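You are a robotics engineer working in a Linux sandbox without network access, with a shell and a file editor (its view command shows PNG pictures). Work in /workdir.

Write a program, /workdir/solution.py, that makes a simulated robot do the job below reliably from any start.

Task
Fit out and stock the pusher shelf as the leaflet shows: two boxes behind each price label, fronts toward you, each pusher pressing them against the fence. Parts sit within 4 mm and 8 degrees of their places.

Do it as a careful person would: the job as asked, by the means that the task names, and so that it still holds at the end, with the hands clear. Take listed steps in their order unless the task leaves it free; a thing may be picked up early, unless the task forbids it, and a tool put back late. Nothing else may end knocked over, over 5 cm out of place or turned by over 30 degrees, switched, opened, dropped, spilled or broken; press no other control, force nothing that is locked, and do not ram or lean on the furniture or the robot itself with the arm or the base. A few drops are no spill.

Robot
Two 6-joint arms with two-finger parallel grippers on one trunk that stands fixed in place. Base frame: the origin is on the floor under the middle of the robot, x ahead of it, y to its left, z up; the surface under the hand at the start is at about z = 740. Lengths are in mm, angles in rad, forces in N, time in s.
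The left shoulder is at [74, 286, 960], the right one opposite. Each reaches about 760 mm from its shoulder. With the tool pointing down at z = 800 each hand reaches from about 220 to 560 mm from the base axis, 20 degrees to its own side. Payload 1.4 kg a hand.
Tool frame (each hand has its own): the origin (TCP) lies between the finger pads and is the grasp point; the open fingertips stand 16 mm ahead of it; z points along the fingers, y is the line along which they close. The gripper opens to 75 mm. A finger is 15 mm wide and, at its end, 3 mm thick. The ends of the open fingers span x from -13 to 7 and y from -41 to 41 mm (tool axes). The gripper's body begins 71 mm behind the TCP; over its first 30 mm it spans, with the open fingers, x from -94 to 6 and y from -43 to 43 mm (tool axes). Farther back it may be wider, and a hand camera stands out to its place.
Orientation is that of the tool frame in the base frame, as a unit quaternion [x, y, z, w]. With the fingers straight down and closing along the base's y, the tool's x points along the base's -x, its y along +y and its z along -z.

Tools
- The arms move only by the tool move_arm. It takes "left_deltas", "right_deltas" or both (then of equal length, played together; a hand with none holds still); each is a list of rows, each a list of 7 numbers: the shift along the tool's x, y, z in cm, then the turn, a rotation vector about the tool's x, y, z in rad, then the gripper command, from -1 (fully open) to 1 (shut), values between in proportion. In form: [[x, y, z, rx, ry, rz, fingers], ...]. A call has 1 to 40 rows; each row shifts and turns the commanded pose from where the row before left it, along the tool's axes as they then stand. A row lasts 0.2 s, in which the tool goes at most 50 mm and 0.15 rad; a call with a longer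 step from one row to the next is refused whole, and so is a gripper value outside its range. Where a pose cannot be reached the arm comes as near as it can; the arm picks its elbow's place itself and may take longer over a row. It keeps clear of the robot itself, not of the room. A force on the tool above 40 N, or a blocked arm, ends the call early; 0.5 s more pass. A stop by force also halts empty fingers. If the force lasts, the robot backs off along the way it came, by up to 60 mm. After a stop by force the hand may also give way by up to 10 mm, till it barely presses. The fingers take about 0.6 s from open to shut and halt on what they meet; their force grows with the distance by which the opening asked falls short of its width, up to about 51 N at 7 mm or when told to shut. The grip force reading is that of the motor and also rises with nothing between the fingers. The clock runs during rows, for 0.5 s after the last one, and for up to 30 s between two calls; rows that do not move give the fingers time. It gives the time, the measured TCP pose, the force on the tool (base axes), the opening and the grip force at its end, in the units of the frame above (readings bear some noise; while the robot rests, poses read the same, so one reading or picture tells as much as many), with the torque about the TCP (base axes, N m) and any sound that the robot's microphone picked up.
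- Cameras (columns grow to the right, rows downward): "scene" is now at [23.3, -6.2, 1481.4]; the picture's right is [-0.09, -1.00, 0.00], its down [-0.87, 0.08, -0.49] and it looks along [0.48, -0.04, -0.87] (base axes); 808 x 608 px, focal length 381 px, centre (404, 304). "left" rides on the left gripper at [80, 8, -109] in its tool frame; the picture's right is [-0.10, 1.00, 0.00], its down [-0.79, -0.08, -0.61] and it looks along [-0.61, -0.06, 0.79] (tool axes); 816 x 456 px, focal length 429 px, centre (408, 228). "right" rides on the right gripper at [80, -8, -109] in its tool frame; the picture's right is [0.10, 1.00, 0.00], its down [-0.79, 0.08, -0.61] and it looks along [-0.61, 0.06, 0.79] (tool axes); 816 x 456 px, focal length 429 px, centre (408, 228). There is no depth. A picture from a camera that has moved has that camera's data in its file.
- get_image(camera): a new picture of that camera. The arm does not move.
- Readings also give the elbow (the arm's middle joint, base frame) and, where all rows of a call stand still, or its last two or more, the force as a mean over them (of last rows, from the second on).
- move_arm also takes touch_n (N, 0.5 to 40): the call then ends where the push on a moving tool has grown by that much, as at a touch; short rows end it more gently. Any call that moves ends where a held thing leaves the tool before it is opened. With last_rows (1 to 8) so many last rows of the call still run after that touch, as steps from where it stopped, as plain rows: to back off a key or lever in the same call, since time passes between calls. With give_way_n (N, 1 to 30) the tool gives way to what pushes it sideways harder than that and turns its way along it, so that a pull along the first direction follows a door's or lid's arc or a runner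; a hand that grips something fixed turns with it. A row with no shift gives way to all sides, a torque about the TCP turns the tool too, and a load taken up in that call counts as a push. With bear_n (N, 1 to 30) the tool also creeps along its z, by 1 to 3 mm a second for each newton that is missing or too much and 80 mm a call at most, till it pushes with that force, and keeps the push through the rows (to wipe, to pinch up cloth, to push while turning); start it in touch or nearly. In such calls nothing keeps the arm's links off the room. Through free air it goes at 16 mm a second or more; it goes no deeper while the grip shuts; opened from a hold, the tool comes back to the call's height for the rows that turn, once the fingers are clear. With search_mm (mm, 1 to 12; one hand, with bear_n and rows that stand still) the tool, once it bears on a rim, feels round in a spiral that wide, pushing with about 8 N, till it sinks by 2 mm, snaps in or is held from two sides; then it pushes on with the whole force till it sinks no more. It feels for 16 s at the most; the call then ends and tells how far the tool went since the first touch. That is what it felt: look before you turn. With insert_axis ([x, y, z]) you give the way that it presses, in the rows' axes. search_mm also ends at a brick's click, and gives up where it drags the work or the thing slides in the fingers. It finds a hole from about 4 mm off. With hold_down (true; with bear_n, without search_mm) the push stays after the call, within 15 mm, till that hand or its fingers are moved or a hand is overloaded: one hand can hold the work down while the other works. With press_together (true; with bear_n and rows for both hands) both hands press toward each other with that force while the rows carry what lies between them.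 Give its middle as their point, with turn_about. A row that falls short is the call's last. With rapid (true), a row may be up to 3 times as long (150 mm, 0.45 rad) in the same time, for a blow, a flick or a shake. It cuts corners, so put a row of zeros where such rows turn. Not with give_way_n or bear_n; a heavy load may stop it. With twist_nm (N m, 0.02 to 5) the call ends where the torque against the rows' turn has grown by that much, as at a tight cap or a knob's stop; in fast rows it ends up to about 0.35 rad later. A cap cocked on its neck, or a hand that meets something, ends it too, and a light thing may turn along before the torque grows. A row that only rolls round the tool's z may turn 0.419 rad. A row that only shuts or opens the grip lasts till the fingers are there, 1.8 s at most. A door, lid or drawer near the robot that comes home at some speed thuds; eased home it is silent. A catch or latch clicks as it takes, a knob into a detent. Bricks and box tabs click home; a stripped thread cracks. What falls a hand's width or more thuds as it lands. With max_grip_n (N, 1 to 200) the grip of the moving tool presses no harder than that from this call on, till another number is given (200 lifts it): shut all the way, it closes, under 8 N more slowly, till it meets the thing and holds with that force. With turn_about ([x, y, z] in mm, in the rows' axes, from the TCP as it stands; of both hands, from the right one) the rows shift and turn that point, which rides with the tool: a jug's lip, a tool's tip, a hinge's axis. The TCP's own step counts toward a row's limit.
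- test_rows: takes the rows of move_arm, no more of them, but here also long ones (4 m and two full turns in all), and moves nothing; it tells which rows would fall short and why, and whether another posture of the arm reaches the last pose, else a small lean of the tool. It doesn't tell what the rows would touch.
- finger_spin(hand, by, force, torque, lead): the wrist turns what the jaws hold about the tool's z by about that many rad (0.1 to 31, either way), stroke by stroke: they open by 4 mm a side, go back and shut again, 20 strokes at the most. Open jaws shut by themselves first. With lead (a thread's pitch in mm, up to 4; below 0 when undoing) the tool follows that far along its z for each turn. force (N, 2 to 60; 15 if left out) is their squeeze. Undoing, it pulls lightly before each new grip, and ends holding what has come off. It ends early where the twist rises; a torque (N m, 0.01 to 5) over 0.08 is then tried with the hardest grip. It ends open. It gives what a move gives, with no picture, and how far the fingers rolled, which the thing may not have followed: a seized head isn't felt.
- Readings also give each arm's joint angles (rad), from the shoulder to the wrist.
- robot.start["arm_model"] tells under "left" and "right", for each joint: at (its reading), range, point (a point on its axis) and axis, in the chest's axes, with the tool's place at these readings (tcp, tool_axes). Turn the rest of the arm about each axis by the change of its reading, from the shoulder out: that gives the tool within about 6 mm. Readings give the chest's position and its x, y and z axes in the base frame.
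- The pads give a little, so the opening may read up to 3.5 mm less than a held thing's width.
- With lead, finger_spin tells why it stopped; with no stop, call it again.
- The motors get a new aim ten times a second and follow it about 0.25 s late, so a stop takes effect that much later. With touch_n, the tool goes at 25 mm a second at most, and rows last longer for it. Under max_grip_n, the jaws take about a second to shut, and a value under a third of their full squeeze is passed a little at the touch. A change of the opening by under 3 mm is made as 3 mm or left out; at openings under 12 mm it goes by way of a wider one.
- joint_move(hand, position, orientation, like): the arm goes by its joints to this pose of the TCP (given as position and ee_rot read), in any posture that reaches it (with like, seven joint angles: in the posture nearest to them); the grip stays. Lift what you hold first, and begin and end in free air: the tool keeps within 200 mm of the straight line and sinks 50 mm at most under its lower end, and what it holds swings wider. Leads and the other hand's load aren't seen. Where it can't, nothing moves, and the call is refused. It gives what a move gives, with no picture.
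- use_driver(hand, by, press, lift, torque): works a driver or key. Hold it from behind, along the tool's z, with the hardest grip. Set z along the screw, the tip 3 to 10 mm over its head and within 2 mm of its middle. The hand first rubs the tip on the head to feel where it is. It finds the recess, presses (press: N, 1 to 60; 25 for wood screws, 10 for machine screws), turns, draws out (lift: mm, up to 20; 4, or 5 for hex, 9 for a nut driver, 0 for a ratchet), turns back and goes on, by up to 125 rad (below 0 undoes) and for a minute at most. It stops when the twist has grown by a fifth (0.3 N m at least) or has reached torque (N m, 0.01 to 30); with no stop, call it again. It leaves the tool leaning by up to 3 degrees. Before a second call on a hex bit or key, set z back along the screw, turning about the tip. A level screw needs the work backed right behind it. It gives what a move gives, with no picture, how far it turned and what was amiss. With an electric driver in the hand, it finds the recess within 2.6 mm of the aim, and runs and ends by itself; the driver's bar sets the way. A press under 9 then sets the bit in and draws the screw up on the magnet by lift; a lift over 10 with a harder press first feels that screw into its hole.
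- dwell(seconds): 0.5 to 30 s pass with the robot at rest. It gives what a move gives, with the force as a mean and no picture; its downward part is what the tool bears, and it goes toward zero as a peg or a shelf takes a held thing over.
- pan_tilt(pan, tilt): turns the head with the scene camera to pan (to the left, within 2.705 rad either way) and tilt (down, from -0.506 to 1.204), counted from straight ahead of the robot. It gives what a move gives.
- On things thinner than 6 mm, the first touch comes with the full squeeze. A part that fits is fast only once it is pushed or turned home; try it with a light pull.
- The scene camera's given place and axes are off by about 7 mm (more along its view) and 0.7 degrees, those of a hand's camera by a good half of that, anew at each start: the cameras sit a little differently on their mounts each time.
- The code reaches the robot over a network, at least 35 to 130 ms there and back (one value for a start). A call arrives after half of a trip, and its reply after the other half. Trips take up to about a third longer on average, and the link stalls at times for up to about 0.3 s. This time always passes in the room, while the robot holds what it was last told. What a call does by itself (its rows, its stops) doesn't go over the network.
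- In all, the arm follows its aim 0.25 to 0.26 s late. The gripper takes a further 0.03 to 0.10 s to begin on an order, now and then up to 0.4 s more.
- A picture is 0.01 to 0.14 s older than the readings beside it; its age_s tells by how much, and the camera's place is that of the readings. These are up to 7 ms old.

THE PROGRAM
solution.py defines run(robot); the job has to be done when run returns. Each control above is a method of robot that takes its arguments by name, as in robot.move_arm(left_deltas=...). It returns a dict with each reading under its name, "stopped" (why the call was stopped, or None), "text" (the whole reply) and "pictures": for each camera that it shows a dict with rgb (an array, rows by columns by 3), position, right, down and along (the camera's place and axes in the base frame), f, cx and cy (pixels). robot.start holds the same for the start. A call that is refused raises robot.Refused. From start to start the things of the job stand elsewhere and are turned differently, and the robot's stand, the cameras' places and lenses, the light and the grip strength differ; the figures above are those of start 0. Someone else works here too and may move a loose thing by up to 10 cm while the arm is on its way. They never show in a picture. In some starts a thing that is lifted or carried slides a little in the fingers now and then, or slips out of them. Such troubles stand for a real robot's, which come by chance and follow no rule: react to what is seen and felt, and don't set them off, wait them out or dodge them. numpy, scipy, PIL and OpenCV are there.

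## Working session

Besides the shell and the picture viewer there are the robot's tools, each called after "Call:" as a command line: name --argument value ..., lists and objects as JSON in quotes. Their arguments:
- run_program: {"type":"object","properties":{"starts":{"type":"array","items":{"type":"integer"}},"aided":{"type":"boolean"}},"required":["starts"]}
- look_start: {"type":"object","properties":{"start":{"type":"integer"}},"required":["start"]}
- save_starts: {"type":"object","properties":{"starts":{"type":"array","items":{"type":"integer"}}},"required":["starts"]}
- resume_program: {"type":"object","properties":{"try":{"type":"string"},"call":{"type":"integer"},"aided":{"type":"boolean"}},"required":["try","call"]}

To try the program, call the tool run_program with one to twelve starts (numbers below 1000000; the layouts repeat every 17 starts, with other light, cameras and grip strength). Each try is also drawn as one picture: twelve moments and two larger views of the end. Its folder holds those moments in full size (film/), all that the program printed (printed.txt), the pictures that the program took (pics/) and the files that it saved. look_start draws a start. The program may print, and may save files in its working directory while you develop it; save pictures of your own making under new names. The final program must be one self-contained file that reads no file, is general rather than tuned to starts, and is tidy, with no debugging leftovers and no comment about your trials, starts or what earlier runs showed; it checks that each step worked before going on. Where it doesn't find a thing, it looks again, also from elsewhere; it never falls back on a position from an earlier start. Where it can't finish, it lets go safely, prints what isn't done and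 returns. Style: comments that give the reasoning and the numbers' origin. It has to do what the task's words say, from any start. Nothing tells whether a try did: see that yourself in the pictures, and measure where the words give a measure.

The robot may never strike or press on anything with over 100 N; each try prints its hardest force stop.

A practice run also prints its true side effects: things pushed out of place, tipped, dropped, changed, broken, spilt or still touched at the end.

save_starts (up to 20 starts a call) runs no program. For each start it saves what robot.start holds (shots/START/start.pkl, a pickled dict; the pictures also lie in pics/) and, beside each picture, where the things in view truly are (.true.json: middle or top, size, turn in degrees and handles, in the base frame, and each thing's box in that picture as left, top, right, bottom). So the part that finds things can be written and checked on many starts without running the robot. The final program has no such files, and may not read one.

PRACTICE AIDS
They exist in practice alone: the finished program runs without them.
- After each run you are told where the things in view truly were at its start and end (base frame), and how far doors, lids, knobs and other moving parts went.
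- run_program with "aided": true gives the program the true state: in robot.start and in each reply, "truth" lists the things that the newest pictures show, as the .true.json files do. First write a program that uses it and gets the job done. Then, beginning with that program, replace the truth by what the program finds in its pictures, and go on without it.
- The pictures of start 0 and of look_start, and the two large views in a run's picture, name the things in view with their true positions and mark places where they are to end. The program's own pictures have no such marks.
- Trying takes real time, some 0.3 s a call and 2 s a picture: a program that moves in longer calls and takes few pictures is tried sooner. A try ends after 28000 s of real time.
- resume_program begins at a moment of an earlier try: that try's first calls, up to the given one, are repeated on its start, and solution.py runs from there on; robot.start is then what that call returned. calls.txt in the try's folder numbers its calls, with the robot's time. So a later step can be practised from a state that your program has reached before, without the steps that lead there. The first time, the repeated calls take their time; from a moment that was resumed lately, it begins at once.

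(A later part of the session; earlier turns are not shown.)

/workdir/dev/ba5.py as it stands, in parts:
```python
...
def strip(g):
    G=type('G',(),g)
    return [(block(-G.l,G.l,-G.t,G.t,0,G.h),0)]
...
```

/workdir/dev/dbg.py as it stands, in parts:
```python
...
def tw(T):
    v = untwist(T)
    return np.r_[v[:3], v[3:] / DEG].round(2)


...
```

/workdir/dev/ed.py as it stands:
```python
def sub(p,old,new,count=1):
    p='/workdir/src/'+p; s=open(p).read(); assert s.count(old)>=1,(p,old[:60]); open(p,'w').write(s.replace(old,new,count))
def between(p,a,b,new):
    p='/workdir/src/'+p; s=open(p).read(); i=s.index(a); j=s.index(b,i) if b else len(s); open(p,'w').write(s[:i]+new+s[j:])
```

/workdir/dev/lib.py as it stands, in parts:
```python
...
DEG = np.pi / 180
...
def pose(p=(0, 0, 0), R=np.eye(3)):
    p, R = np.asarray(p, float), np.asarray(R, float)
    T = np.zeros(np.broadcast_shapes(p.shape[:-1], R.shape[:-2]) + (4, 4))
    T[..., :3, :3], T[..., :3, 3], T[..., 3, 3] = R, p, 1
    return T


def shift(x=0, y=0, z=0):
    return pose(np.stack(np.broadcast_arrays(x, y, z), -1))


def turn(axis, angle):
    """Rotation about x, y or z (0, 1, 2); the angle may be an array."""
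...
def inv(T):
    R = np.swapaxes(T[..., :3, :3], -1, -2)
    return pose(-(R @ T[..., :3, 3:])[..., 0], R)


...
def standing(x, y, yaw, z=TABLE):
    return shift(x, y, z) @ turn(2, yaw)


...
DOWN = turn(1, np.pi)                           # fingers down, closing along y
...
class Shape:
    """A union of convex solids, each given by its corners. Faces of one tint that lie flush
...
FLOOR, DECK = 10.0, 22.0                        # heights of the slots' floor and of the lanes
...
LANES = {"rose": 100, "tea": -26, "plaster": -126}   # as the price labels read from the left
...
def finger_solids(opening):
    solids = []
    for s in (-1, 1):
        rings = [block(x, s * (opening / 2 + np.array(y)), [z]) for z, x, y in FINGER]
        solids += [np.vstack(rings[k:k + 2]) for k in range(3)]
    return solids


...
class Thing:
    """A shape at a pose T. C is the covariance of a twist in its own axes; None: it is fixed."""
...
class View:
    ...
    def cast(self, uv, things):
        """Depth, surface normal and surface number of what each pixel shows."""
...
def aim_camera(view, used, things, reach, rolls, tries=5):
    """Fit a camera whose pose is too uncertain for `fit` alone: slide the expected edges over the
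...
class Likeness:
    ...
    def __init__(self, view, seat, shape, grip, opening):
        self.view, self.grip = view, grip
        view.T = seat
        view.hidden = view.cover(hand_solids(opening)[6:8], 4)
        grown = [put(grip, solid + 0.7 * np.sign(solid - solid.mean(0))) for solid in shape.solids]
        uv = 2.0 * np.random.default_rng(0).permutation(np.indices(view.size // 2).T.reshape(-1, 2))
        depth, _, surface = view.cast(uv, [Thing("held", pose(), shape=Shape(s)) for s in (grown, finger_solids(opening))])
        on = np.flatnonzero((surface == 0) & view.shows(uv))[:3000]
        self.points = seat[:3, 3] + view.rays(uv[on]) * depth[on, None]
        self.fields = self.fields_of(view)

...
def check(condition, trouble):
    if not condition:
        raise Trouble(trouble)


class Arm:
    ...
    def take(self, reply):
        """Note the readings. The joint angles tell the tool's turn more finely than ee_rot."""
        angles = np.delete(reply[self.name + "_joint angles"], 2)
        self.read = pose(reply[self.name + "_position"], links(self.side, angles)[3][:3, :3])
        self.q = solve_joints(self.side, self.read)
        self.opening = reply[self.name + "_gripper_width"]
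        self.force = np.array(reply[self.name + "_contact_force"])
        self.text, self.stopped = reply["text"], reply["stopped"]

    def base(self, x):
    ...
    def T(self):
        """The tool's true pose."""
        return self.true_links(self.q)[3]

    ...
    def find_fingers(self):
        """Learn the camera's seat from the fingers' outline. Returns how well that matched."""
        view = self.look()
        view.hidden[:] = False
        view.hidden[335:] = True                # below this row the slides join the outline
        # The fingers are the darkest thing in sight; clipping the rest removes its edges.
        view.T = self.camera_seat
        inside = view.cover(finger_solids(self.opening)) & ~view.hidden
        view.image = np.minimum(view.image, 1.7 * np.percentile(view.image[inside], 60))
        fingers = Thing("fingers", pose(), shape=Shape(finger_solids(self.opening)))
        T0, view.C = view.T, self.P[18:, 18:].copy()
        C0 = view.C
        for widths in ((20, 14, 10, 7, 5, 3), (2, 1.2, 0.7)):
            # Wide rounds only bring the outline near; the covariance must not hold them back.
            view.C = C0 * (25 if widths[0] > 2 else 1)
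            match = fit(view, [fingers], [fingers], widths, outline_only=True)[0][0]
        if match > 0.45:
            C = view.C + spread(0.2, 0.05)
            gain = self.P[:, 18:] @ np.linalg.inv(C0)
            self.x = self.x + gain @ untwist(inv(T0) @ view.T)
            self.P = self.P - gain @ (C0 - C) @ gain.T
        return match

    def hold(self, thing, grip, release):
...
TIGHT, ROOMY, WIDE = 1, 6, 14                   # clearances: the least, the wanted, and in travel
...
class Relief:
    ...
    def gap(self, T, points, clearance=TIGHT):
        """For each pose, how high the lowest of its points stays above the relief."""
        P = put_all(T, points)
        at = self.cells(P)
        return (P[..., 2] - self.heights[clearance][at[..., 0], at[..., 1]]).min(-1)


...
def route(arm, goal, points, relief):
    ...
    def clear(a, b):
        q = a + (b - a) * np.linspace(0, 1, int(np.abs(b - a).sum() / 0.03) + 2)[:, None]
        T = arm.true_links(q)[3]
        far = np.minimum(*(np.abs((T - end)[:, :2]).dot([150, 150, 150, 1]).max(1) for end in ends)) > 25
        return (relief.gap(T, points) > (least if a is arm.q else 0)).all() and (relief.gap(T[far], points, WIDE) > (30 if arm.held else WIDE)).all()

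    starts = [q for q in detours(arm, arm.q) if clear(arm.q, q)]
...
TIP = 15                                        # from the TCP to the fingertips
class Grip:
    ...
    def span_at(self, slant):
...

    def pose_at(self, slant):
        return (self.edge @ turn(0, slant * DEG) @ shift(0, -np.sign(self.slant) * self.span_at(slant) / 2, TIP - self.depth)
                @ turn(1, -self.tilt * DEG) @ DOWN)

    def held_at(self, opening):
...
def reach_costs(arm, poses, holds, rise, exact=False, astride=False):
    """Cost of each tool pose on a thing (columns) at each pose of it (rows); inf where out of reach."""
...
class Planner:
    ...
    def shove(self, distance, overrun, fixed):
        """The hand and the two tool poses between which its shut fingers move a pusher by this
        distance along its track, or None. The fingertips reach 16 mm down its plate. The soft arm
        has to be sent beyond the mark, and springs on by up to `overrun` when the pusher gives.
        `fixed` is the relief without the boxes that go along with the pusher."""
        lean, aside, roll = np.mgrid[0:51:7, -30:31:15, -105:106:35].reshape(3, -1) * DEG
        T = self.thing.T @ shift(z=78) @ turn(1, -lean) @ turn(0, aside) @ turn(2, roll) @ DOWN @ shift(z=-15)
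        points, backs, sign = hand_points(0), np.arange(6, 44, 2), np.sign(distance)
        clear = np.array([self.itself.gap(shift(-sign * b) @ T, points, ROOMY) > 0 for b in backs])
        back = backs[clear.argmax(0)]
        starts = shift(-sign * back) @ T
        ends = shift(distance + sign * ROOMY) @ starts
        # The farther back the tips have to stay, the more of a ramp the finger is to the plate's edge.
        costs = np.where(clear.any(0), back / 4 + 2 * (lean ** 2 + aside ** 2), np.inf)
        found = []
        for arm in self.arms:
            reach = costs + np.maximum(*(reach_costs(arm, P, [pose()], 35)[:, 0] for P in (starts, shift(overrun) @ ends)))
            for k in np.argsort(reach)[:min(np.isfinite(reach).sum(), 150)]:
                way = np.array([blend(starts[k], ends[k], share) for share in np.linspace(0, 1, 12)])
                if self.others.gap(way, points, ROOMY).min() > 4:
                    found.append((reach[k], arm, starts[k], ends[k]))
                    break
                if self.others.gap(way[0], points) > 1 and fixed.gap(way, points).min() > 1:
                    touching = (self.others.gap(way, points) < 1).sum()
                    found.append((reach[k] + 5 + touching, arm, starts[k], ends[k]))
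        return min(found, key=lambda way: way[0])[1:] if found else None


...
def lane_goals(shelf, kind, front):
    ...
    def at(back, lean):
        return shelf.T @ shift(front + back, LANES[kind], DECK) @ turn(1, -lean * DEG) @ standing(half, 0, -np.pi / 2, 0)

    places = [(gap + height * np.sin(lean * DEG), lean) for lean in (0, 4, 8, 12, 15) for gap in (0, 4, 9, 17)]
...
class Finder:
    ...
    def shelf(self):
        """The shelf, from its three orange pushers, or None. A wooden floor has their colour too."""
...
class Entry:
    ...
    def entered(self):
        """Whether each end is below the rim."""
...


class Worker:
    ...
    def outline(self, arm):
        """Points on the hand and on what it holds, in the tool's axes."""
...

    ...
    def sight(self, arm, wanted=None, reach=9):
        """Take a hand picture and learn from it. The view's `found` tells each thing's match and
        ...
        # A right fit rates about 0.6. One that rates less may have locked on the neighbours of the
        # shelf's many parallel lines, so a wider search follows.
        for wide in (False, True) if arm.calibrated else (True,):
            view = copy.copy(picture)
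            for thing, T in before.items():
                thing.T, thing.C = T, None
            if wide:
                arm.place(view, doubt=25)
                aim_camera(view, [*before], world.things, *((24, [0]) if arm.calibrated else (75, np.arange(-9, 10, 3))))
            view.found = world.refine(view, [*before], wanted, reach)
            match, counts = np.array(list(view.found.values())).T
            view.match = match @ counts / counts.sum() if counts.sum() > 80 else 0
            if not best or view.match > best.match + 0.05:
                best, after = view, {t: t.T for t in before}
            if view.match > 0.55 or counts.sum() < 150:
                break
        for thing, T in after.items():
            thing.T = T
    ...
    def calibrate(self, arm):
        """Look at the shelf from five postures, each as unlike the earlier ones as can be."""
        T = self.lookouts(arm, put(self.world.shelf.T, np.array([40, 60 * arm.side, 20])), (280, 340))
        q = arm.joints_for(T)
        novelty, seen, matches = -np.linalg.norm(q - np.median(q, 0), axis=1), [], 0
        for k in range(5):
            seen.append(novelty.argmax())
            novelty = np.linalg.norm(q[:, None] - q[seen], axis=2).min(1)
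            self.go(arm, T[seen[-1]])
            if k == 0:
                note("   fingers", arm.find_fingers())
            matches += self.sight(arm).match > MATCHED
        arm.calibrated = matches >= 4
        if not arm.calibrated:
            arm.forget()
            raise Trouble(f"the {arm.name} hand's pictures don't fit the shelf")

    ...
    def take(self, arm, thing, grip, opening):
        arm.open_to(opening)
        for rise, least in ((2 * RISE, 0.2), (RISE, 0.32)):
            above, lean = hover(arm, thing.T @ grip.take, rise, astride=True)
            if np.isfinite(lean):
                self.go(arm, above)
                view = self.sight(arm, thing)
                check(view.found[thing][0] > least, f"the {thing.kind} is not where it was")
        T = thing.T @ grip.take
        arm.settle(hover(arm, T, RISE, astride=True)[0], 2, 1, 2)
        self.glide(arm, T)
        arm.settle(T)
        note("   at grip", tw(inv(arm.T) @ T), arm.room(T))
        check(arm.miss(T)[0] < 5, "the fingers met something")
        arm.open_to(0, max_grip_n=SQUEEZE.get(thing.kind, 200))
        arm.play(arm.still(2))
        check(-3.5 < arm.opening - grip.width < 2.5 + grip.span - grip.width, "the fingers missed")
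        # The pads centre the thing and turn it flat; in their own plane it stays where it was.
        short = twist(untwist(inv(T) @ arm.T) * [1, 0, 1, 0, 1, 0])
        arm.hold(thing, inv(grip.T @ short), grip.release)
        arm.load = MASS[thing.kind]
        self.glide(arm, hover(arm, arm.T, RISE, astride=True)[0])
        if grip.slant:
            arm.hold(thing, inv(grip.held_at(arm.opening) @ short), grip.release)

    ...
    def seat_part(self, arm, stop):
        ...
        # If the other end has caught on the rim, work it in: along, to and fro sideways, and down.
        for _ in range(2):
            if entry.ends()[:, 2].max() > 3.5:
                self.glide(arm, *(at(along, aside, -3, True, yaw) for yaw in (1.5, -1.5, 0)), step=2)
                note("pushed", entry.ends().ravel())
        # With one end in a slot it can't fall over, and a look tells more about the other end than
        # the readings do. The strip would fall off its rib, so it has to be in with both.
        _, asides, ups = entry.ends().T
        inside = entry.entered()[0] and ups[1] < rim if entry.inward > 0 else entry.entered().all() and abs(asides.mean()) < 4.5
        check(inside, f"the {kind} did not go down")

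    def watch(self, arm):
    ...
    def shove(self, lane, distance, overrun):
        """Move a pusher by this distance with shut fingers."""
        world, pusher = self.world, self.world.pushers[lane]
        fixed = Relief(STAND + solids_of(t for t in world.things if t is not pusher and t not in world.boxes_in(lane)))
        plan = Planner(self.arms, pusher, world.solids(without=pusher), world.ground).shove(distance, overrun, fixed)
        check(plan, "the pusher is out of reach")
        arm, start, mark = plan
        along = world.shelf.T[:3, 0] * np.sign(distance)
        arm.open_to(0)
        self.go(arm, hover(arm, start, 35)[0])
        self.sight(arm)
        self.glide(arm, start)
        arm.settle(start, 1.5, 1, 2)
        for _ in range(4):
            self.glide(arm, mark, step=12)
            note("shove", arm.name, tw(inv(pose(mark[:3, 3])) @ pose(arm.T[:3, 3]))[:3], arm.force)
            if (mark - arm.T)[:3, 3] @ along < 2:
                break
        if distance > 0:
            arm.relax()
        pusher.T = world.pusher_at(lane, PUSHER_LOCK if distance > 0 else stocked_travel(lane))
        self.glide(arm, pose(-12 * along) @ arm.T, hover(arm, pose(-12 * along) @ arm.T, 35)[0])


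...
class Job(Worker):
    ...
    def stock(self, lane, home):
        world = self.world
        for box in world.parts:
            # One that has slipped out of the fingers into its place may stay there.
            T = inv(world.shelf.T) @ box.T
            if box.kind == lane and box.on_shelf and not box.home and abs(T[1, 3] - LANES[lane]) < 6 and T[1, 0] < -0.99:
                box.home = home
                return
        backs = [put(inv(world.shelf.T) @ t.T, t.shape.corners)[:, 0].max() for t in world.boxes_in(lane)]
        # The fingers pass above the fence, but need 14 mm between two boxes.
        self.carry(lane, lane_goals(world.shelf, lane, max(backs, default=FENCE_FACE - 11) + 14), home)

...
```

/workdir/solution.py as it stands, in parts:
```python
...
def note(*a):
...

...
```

```bash
cd /workdir; cat > /tmp/e.py <<'EOF'
exec(open('dev/ed.py').read())
sub('g_job.py','''                note("   fingers", arm.find_fingers())
''','''                arm.find_fingers()
''')
sub('d_arm.py','''        """Learn the camera's seat from the fingers' outline. Returns how well that matched."""''','''        """Learn the camera's seat from the fingers' outline."""''')
sub('d_arm.py','''            self.P = self.P - gain @ (C0 - C) @ gain.T
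        return match
''','''            self.P = self.P - gain @ (C0 - C) @ gain.T
        note("   fingers", match)
''')
sub('g_job.py','''                view = self.sight(arm, thing)
                note("placed", view.found[thing], tw(inv(stop.end) @ thing.T))
''','''                self.sight(arm, thing)
                note("placed", tw(inv(stop.end) @ thing.T))
''')
sub('e_planning.py','''        return (relief.gap(T, points) > (least if a is arm.q else 0)).all() and (relief.gap(T[far], points, WIDE) > (30 if arm.held else WIDE)).all()
''','''        return ((relief.gap(T, points) > (least if a is arm.q else 0)).all()
                and (relief.gap(T[far], points, WIDE) > (30 if arm.held else WIDE)).all())
''')
EOF
python3 /tmp/e.py
cat > dev/build.sh <<'EOF'
#!/bin/bash
# usage: build.sh [extra files]  -> solution.py ; always refreshes dev/lib.py
cd /workdir
cat src/[a-z]_*.py > dev/lib.py
if [ -n "$1" ]; then cat dev/lib.py dev/dbg.py "$@" > solution.py; else grep -v '^ *note(' dev/lib.py > solution.py; fi
python3 -m py_compile solution.py && rm -rf __pycache__
EOF
cat > dev/lint.py <<'EOF'
import ast,sys,builtins,re,symtable
src=open('solution.py').read(); tree=ast.parse(src)
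top=symtable.symtable(src,'s','exec'); defined={s.get_name() for s in top.get_symbols() if s.is_assigned() or s.is_imported() or s.is_namespace()}
def walk(t):
    for s in t.get_symbols():
        n=s.get_name()
        if s.is_global() and s.is_referenced() and n not in defined and not hasattr(builtins,n): print('undefined',n,t.get_name())
        if t.get_type()=='function' and s.is_local() and not s.is_referenced() and not n.startswith(('_','.')) and n!='self' and not any(n in c.get_identifiers() for c in t.get_children()): print('unused local',n,t.get_name())
    for c in t.get_children(): walk(c)
walk(top)
names=set(defined)|{n.name for n in ast.walk(tree) if isinstance(n,ast.FunctionDef)}|{n.attr for n in ast.walk(tree) if isinstance(n,ast.Attribute) and isinstance(n.ctx,ast.Store)}
for n in sorted(names):
    if len(re.findall(r'\b'+n+r'\b',src))<2 and n not in('run','__init__'): print('unused',n)
stored={n.attr for n in ast.walk(tree) if isinstance(n,ast.Attribute) and isinstance(n.ctx,ast.Store)}
loaded={n.attr for n in ast.walk(tree) if isinstance(n,ast.Attribute) and isinstance(n.ctx,ast.Load)}
print('never read',stored-loaded)
for k,l in enumerate(src.split('\n')):
    if len(l)>120: print('long',k+1,len(l),l.strip()[:60])
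print(len(src.split('\n')),'lines')
EOF
dev/build.sh; python3 dev/lint.py
```

```text
unused local y across
unused local high shelf_shape
unused local rims shelf_shape
unused local opening finger_solids
unused local s finger_solids
unused local rings finger_solids
unused local expected fit
unused local ball solids
unused local balls solids
unused local tool look
unused local gap skin
unused local target looks_at
unused local distances looks_at
unused local ray looks_at
unused local slants grips_for
unused local shares grips_for
unused local both_ways grips_for
unused local above access
unused local holds ways
unused local shelf seat_goals
unused local y seat_goals
unused local x seat_goals
unused local beyond seat_goals
unused local height lane_goals
unused local at lane_goals
unused local faces edge_samples
unused local lines proposals
unused local offsets proposals
unused local row stages_left
unused local kind fitting
unused force
never read {'text', 'force'}
long 537 123 depth, _, surface = view.cast(uv, [Thing("held", pose(), sha
long 979 125 return (self.edge @ turn(0, slant * DEG) @ shift(0, -np.sign
long 1159 123 reach = costs + np.maximum(*(reach_costs(arm, P, [pose()], 3
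long 1186 121 return shelf.T @ shift(front + back, LANES[kind], DECK) @ tu
long 1592 121 aim_camera(view, [*before], world.things, *((24, [0]) if arm
long 1801 128 inside = entry.entered()[0] and ups[1] < rim if entry.inward
long 1922 121 if box.kind == lane and box.on_shelf and not box.home and ab
2047 lines
```

```bash
cd /workdir; cat > /tmp/e.py <<'EOF'
exec(open('dev/ed.py').read())
sub('d_arm.py','''        self.force = np.array(reply[self.name + "_contact_force"])
        self.text, self.stopped = reply["text"], reply["stopped"]
''','''        self.stopped = reply["stopped"]
''')
sub('g_job.py','''[:3], arm.force)''','''[:3])''')
sub('c_vision.py','''        depth, _, surface = view.cast(uv, [Thing("held", pose(), shape=Shape(s)) for s in (grown, finger_solids(opening))])
''','''        in_sight = [Thing("held", pose(), shape=Shape(solids)) for solids in (grown, finger_solids(opening))]
        depth, _, surface = view.cast(uv, in_sight)
''')
sub('e_planning.py','''        return (self.edge @ turn(0, slant * DEG) @ shift(0, -np.sign(self.slant) * self.span_at(slant) / 2, TIP - self.depth)
                @ turn(1, -self.tilt * DEG) @ DOWN)
''','''        between = shift(0, -np.sign(self.slant) * self.span_at(slant) / 2, TIP - self.depth)
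        return self.edge @ turn(0, slant * DEG) @ between @ turn(1, -self.tilt * DEG) @ DOWN
''')
sub('e_planning.py','''            reach = costs + np.maximum(*(reach_costs(arm, P, [pose()], 35)[:, 0] for P in (starts, shift(overrun) @ ends)))
''','''            reach = costs + np.maximum(*(reach_costs(arm, poses, [pose()], 35)[:, 0]
                                         for poses in (starts, shift(overrun) @ ends)))
''')
sub('e_planning.py','''        return shelf.T @ shift(front + back, LANES[kind], DECK) @ turn(1, -lean * DEG) @ standing(half, 0, -np.pi / 2, 0)
''','''        front_edge = shelf.T @ shift(front + back, LANES[kind], DECK)
        return front_edge @ turn(1, -lean * DEG) @ standing(half, 0, -np.pi / 2, 0)
''')
sub('g_job.py','''                aim_camera(view, [*before], world.things, *((24, [0]) if arm.calibrated else (75, np.arange(-9, 10, 3))))
''','''                pixels, rolls = (24, [0]) if arm.calibrated else (75, np.arange(-9, 10, 3))
                aim_camera(view, [*before], world.things, pixels, rolls)
''')
sub('g_job.py','''        inside = entry.entered()[0] and ups[1] < rim if entry.inward > 0 else entry.entered().all() and abs(asides.mean()) < 4.5
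        check(inside, f"the {kind} did not go down")
''','''        trailing = ups[1] < rim if entry.inward > 0 else entry.entered()[1] and abs(asides.mean()) < 4.5
        check(entry.entered()[0] and trailing, f"the {kind} did not go down")
''')
sub('g_job.py','''            if box.kind == lane and box.on_shelf and not box.home and abs(T[1, 3] - LANES[lane]) < 6 and T[1, 0] < -0.99:
''','''            in_place = box.on_shelf and abs(T[1, 3] - LANES[lane]) < 6 and T[1, 0] < -0.99
            if box.kind == lane and in_place and not box.home:
''')
EOF
python3 /tmp/e.py; sed -i "s/if t.get_type()=='function' and s.is_local()/if 0 and s.is_local()/" dev/lint.py; dev/build.sh; python3 dev/lint.py; grep -n "\.force\|\.text" dev/*.py | grep -v lib.py | head; dev/bak.sh r025
```

```text
never read set()
2051 lines
dev/e4.py:7:        print(tag, (inv(P0) @ a.T)[:3, 3], a.force, a.opening, L.said(a), L.true(p))
dev/mont.py:10:        if labels: ImageDraw.Draw(W).text(((k%cols)*w+3,(k//cols)*h+3),str(labels[k]),fill=(255,255,0))
dev/zoom.py:12:        for x in range(-(-x0//20)*20,x1,20): d.line([((x-x0+.5)*k,0),((x-x0+.5)*k,8)],fill=(255,0,0)); d.text(((x-x0+.5)*k+2,8),str(x),fill=(255,0,0))
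dev/zoom.py:13:        for y in range(-(-y0//20)*20,y1,20): d.line([(0,(y-y0+.5)*k),(8,(y-y0+.5)*k)],fill=(255,0,0)); d.text((10,(y-y0+.5)*k-4),str(y),fill=(255,0,0))
```

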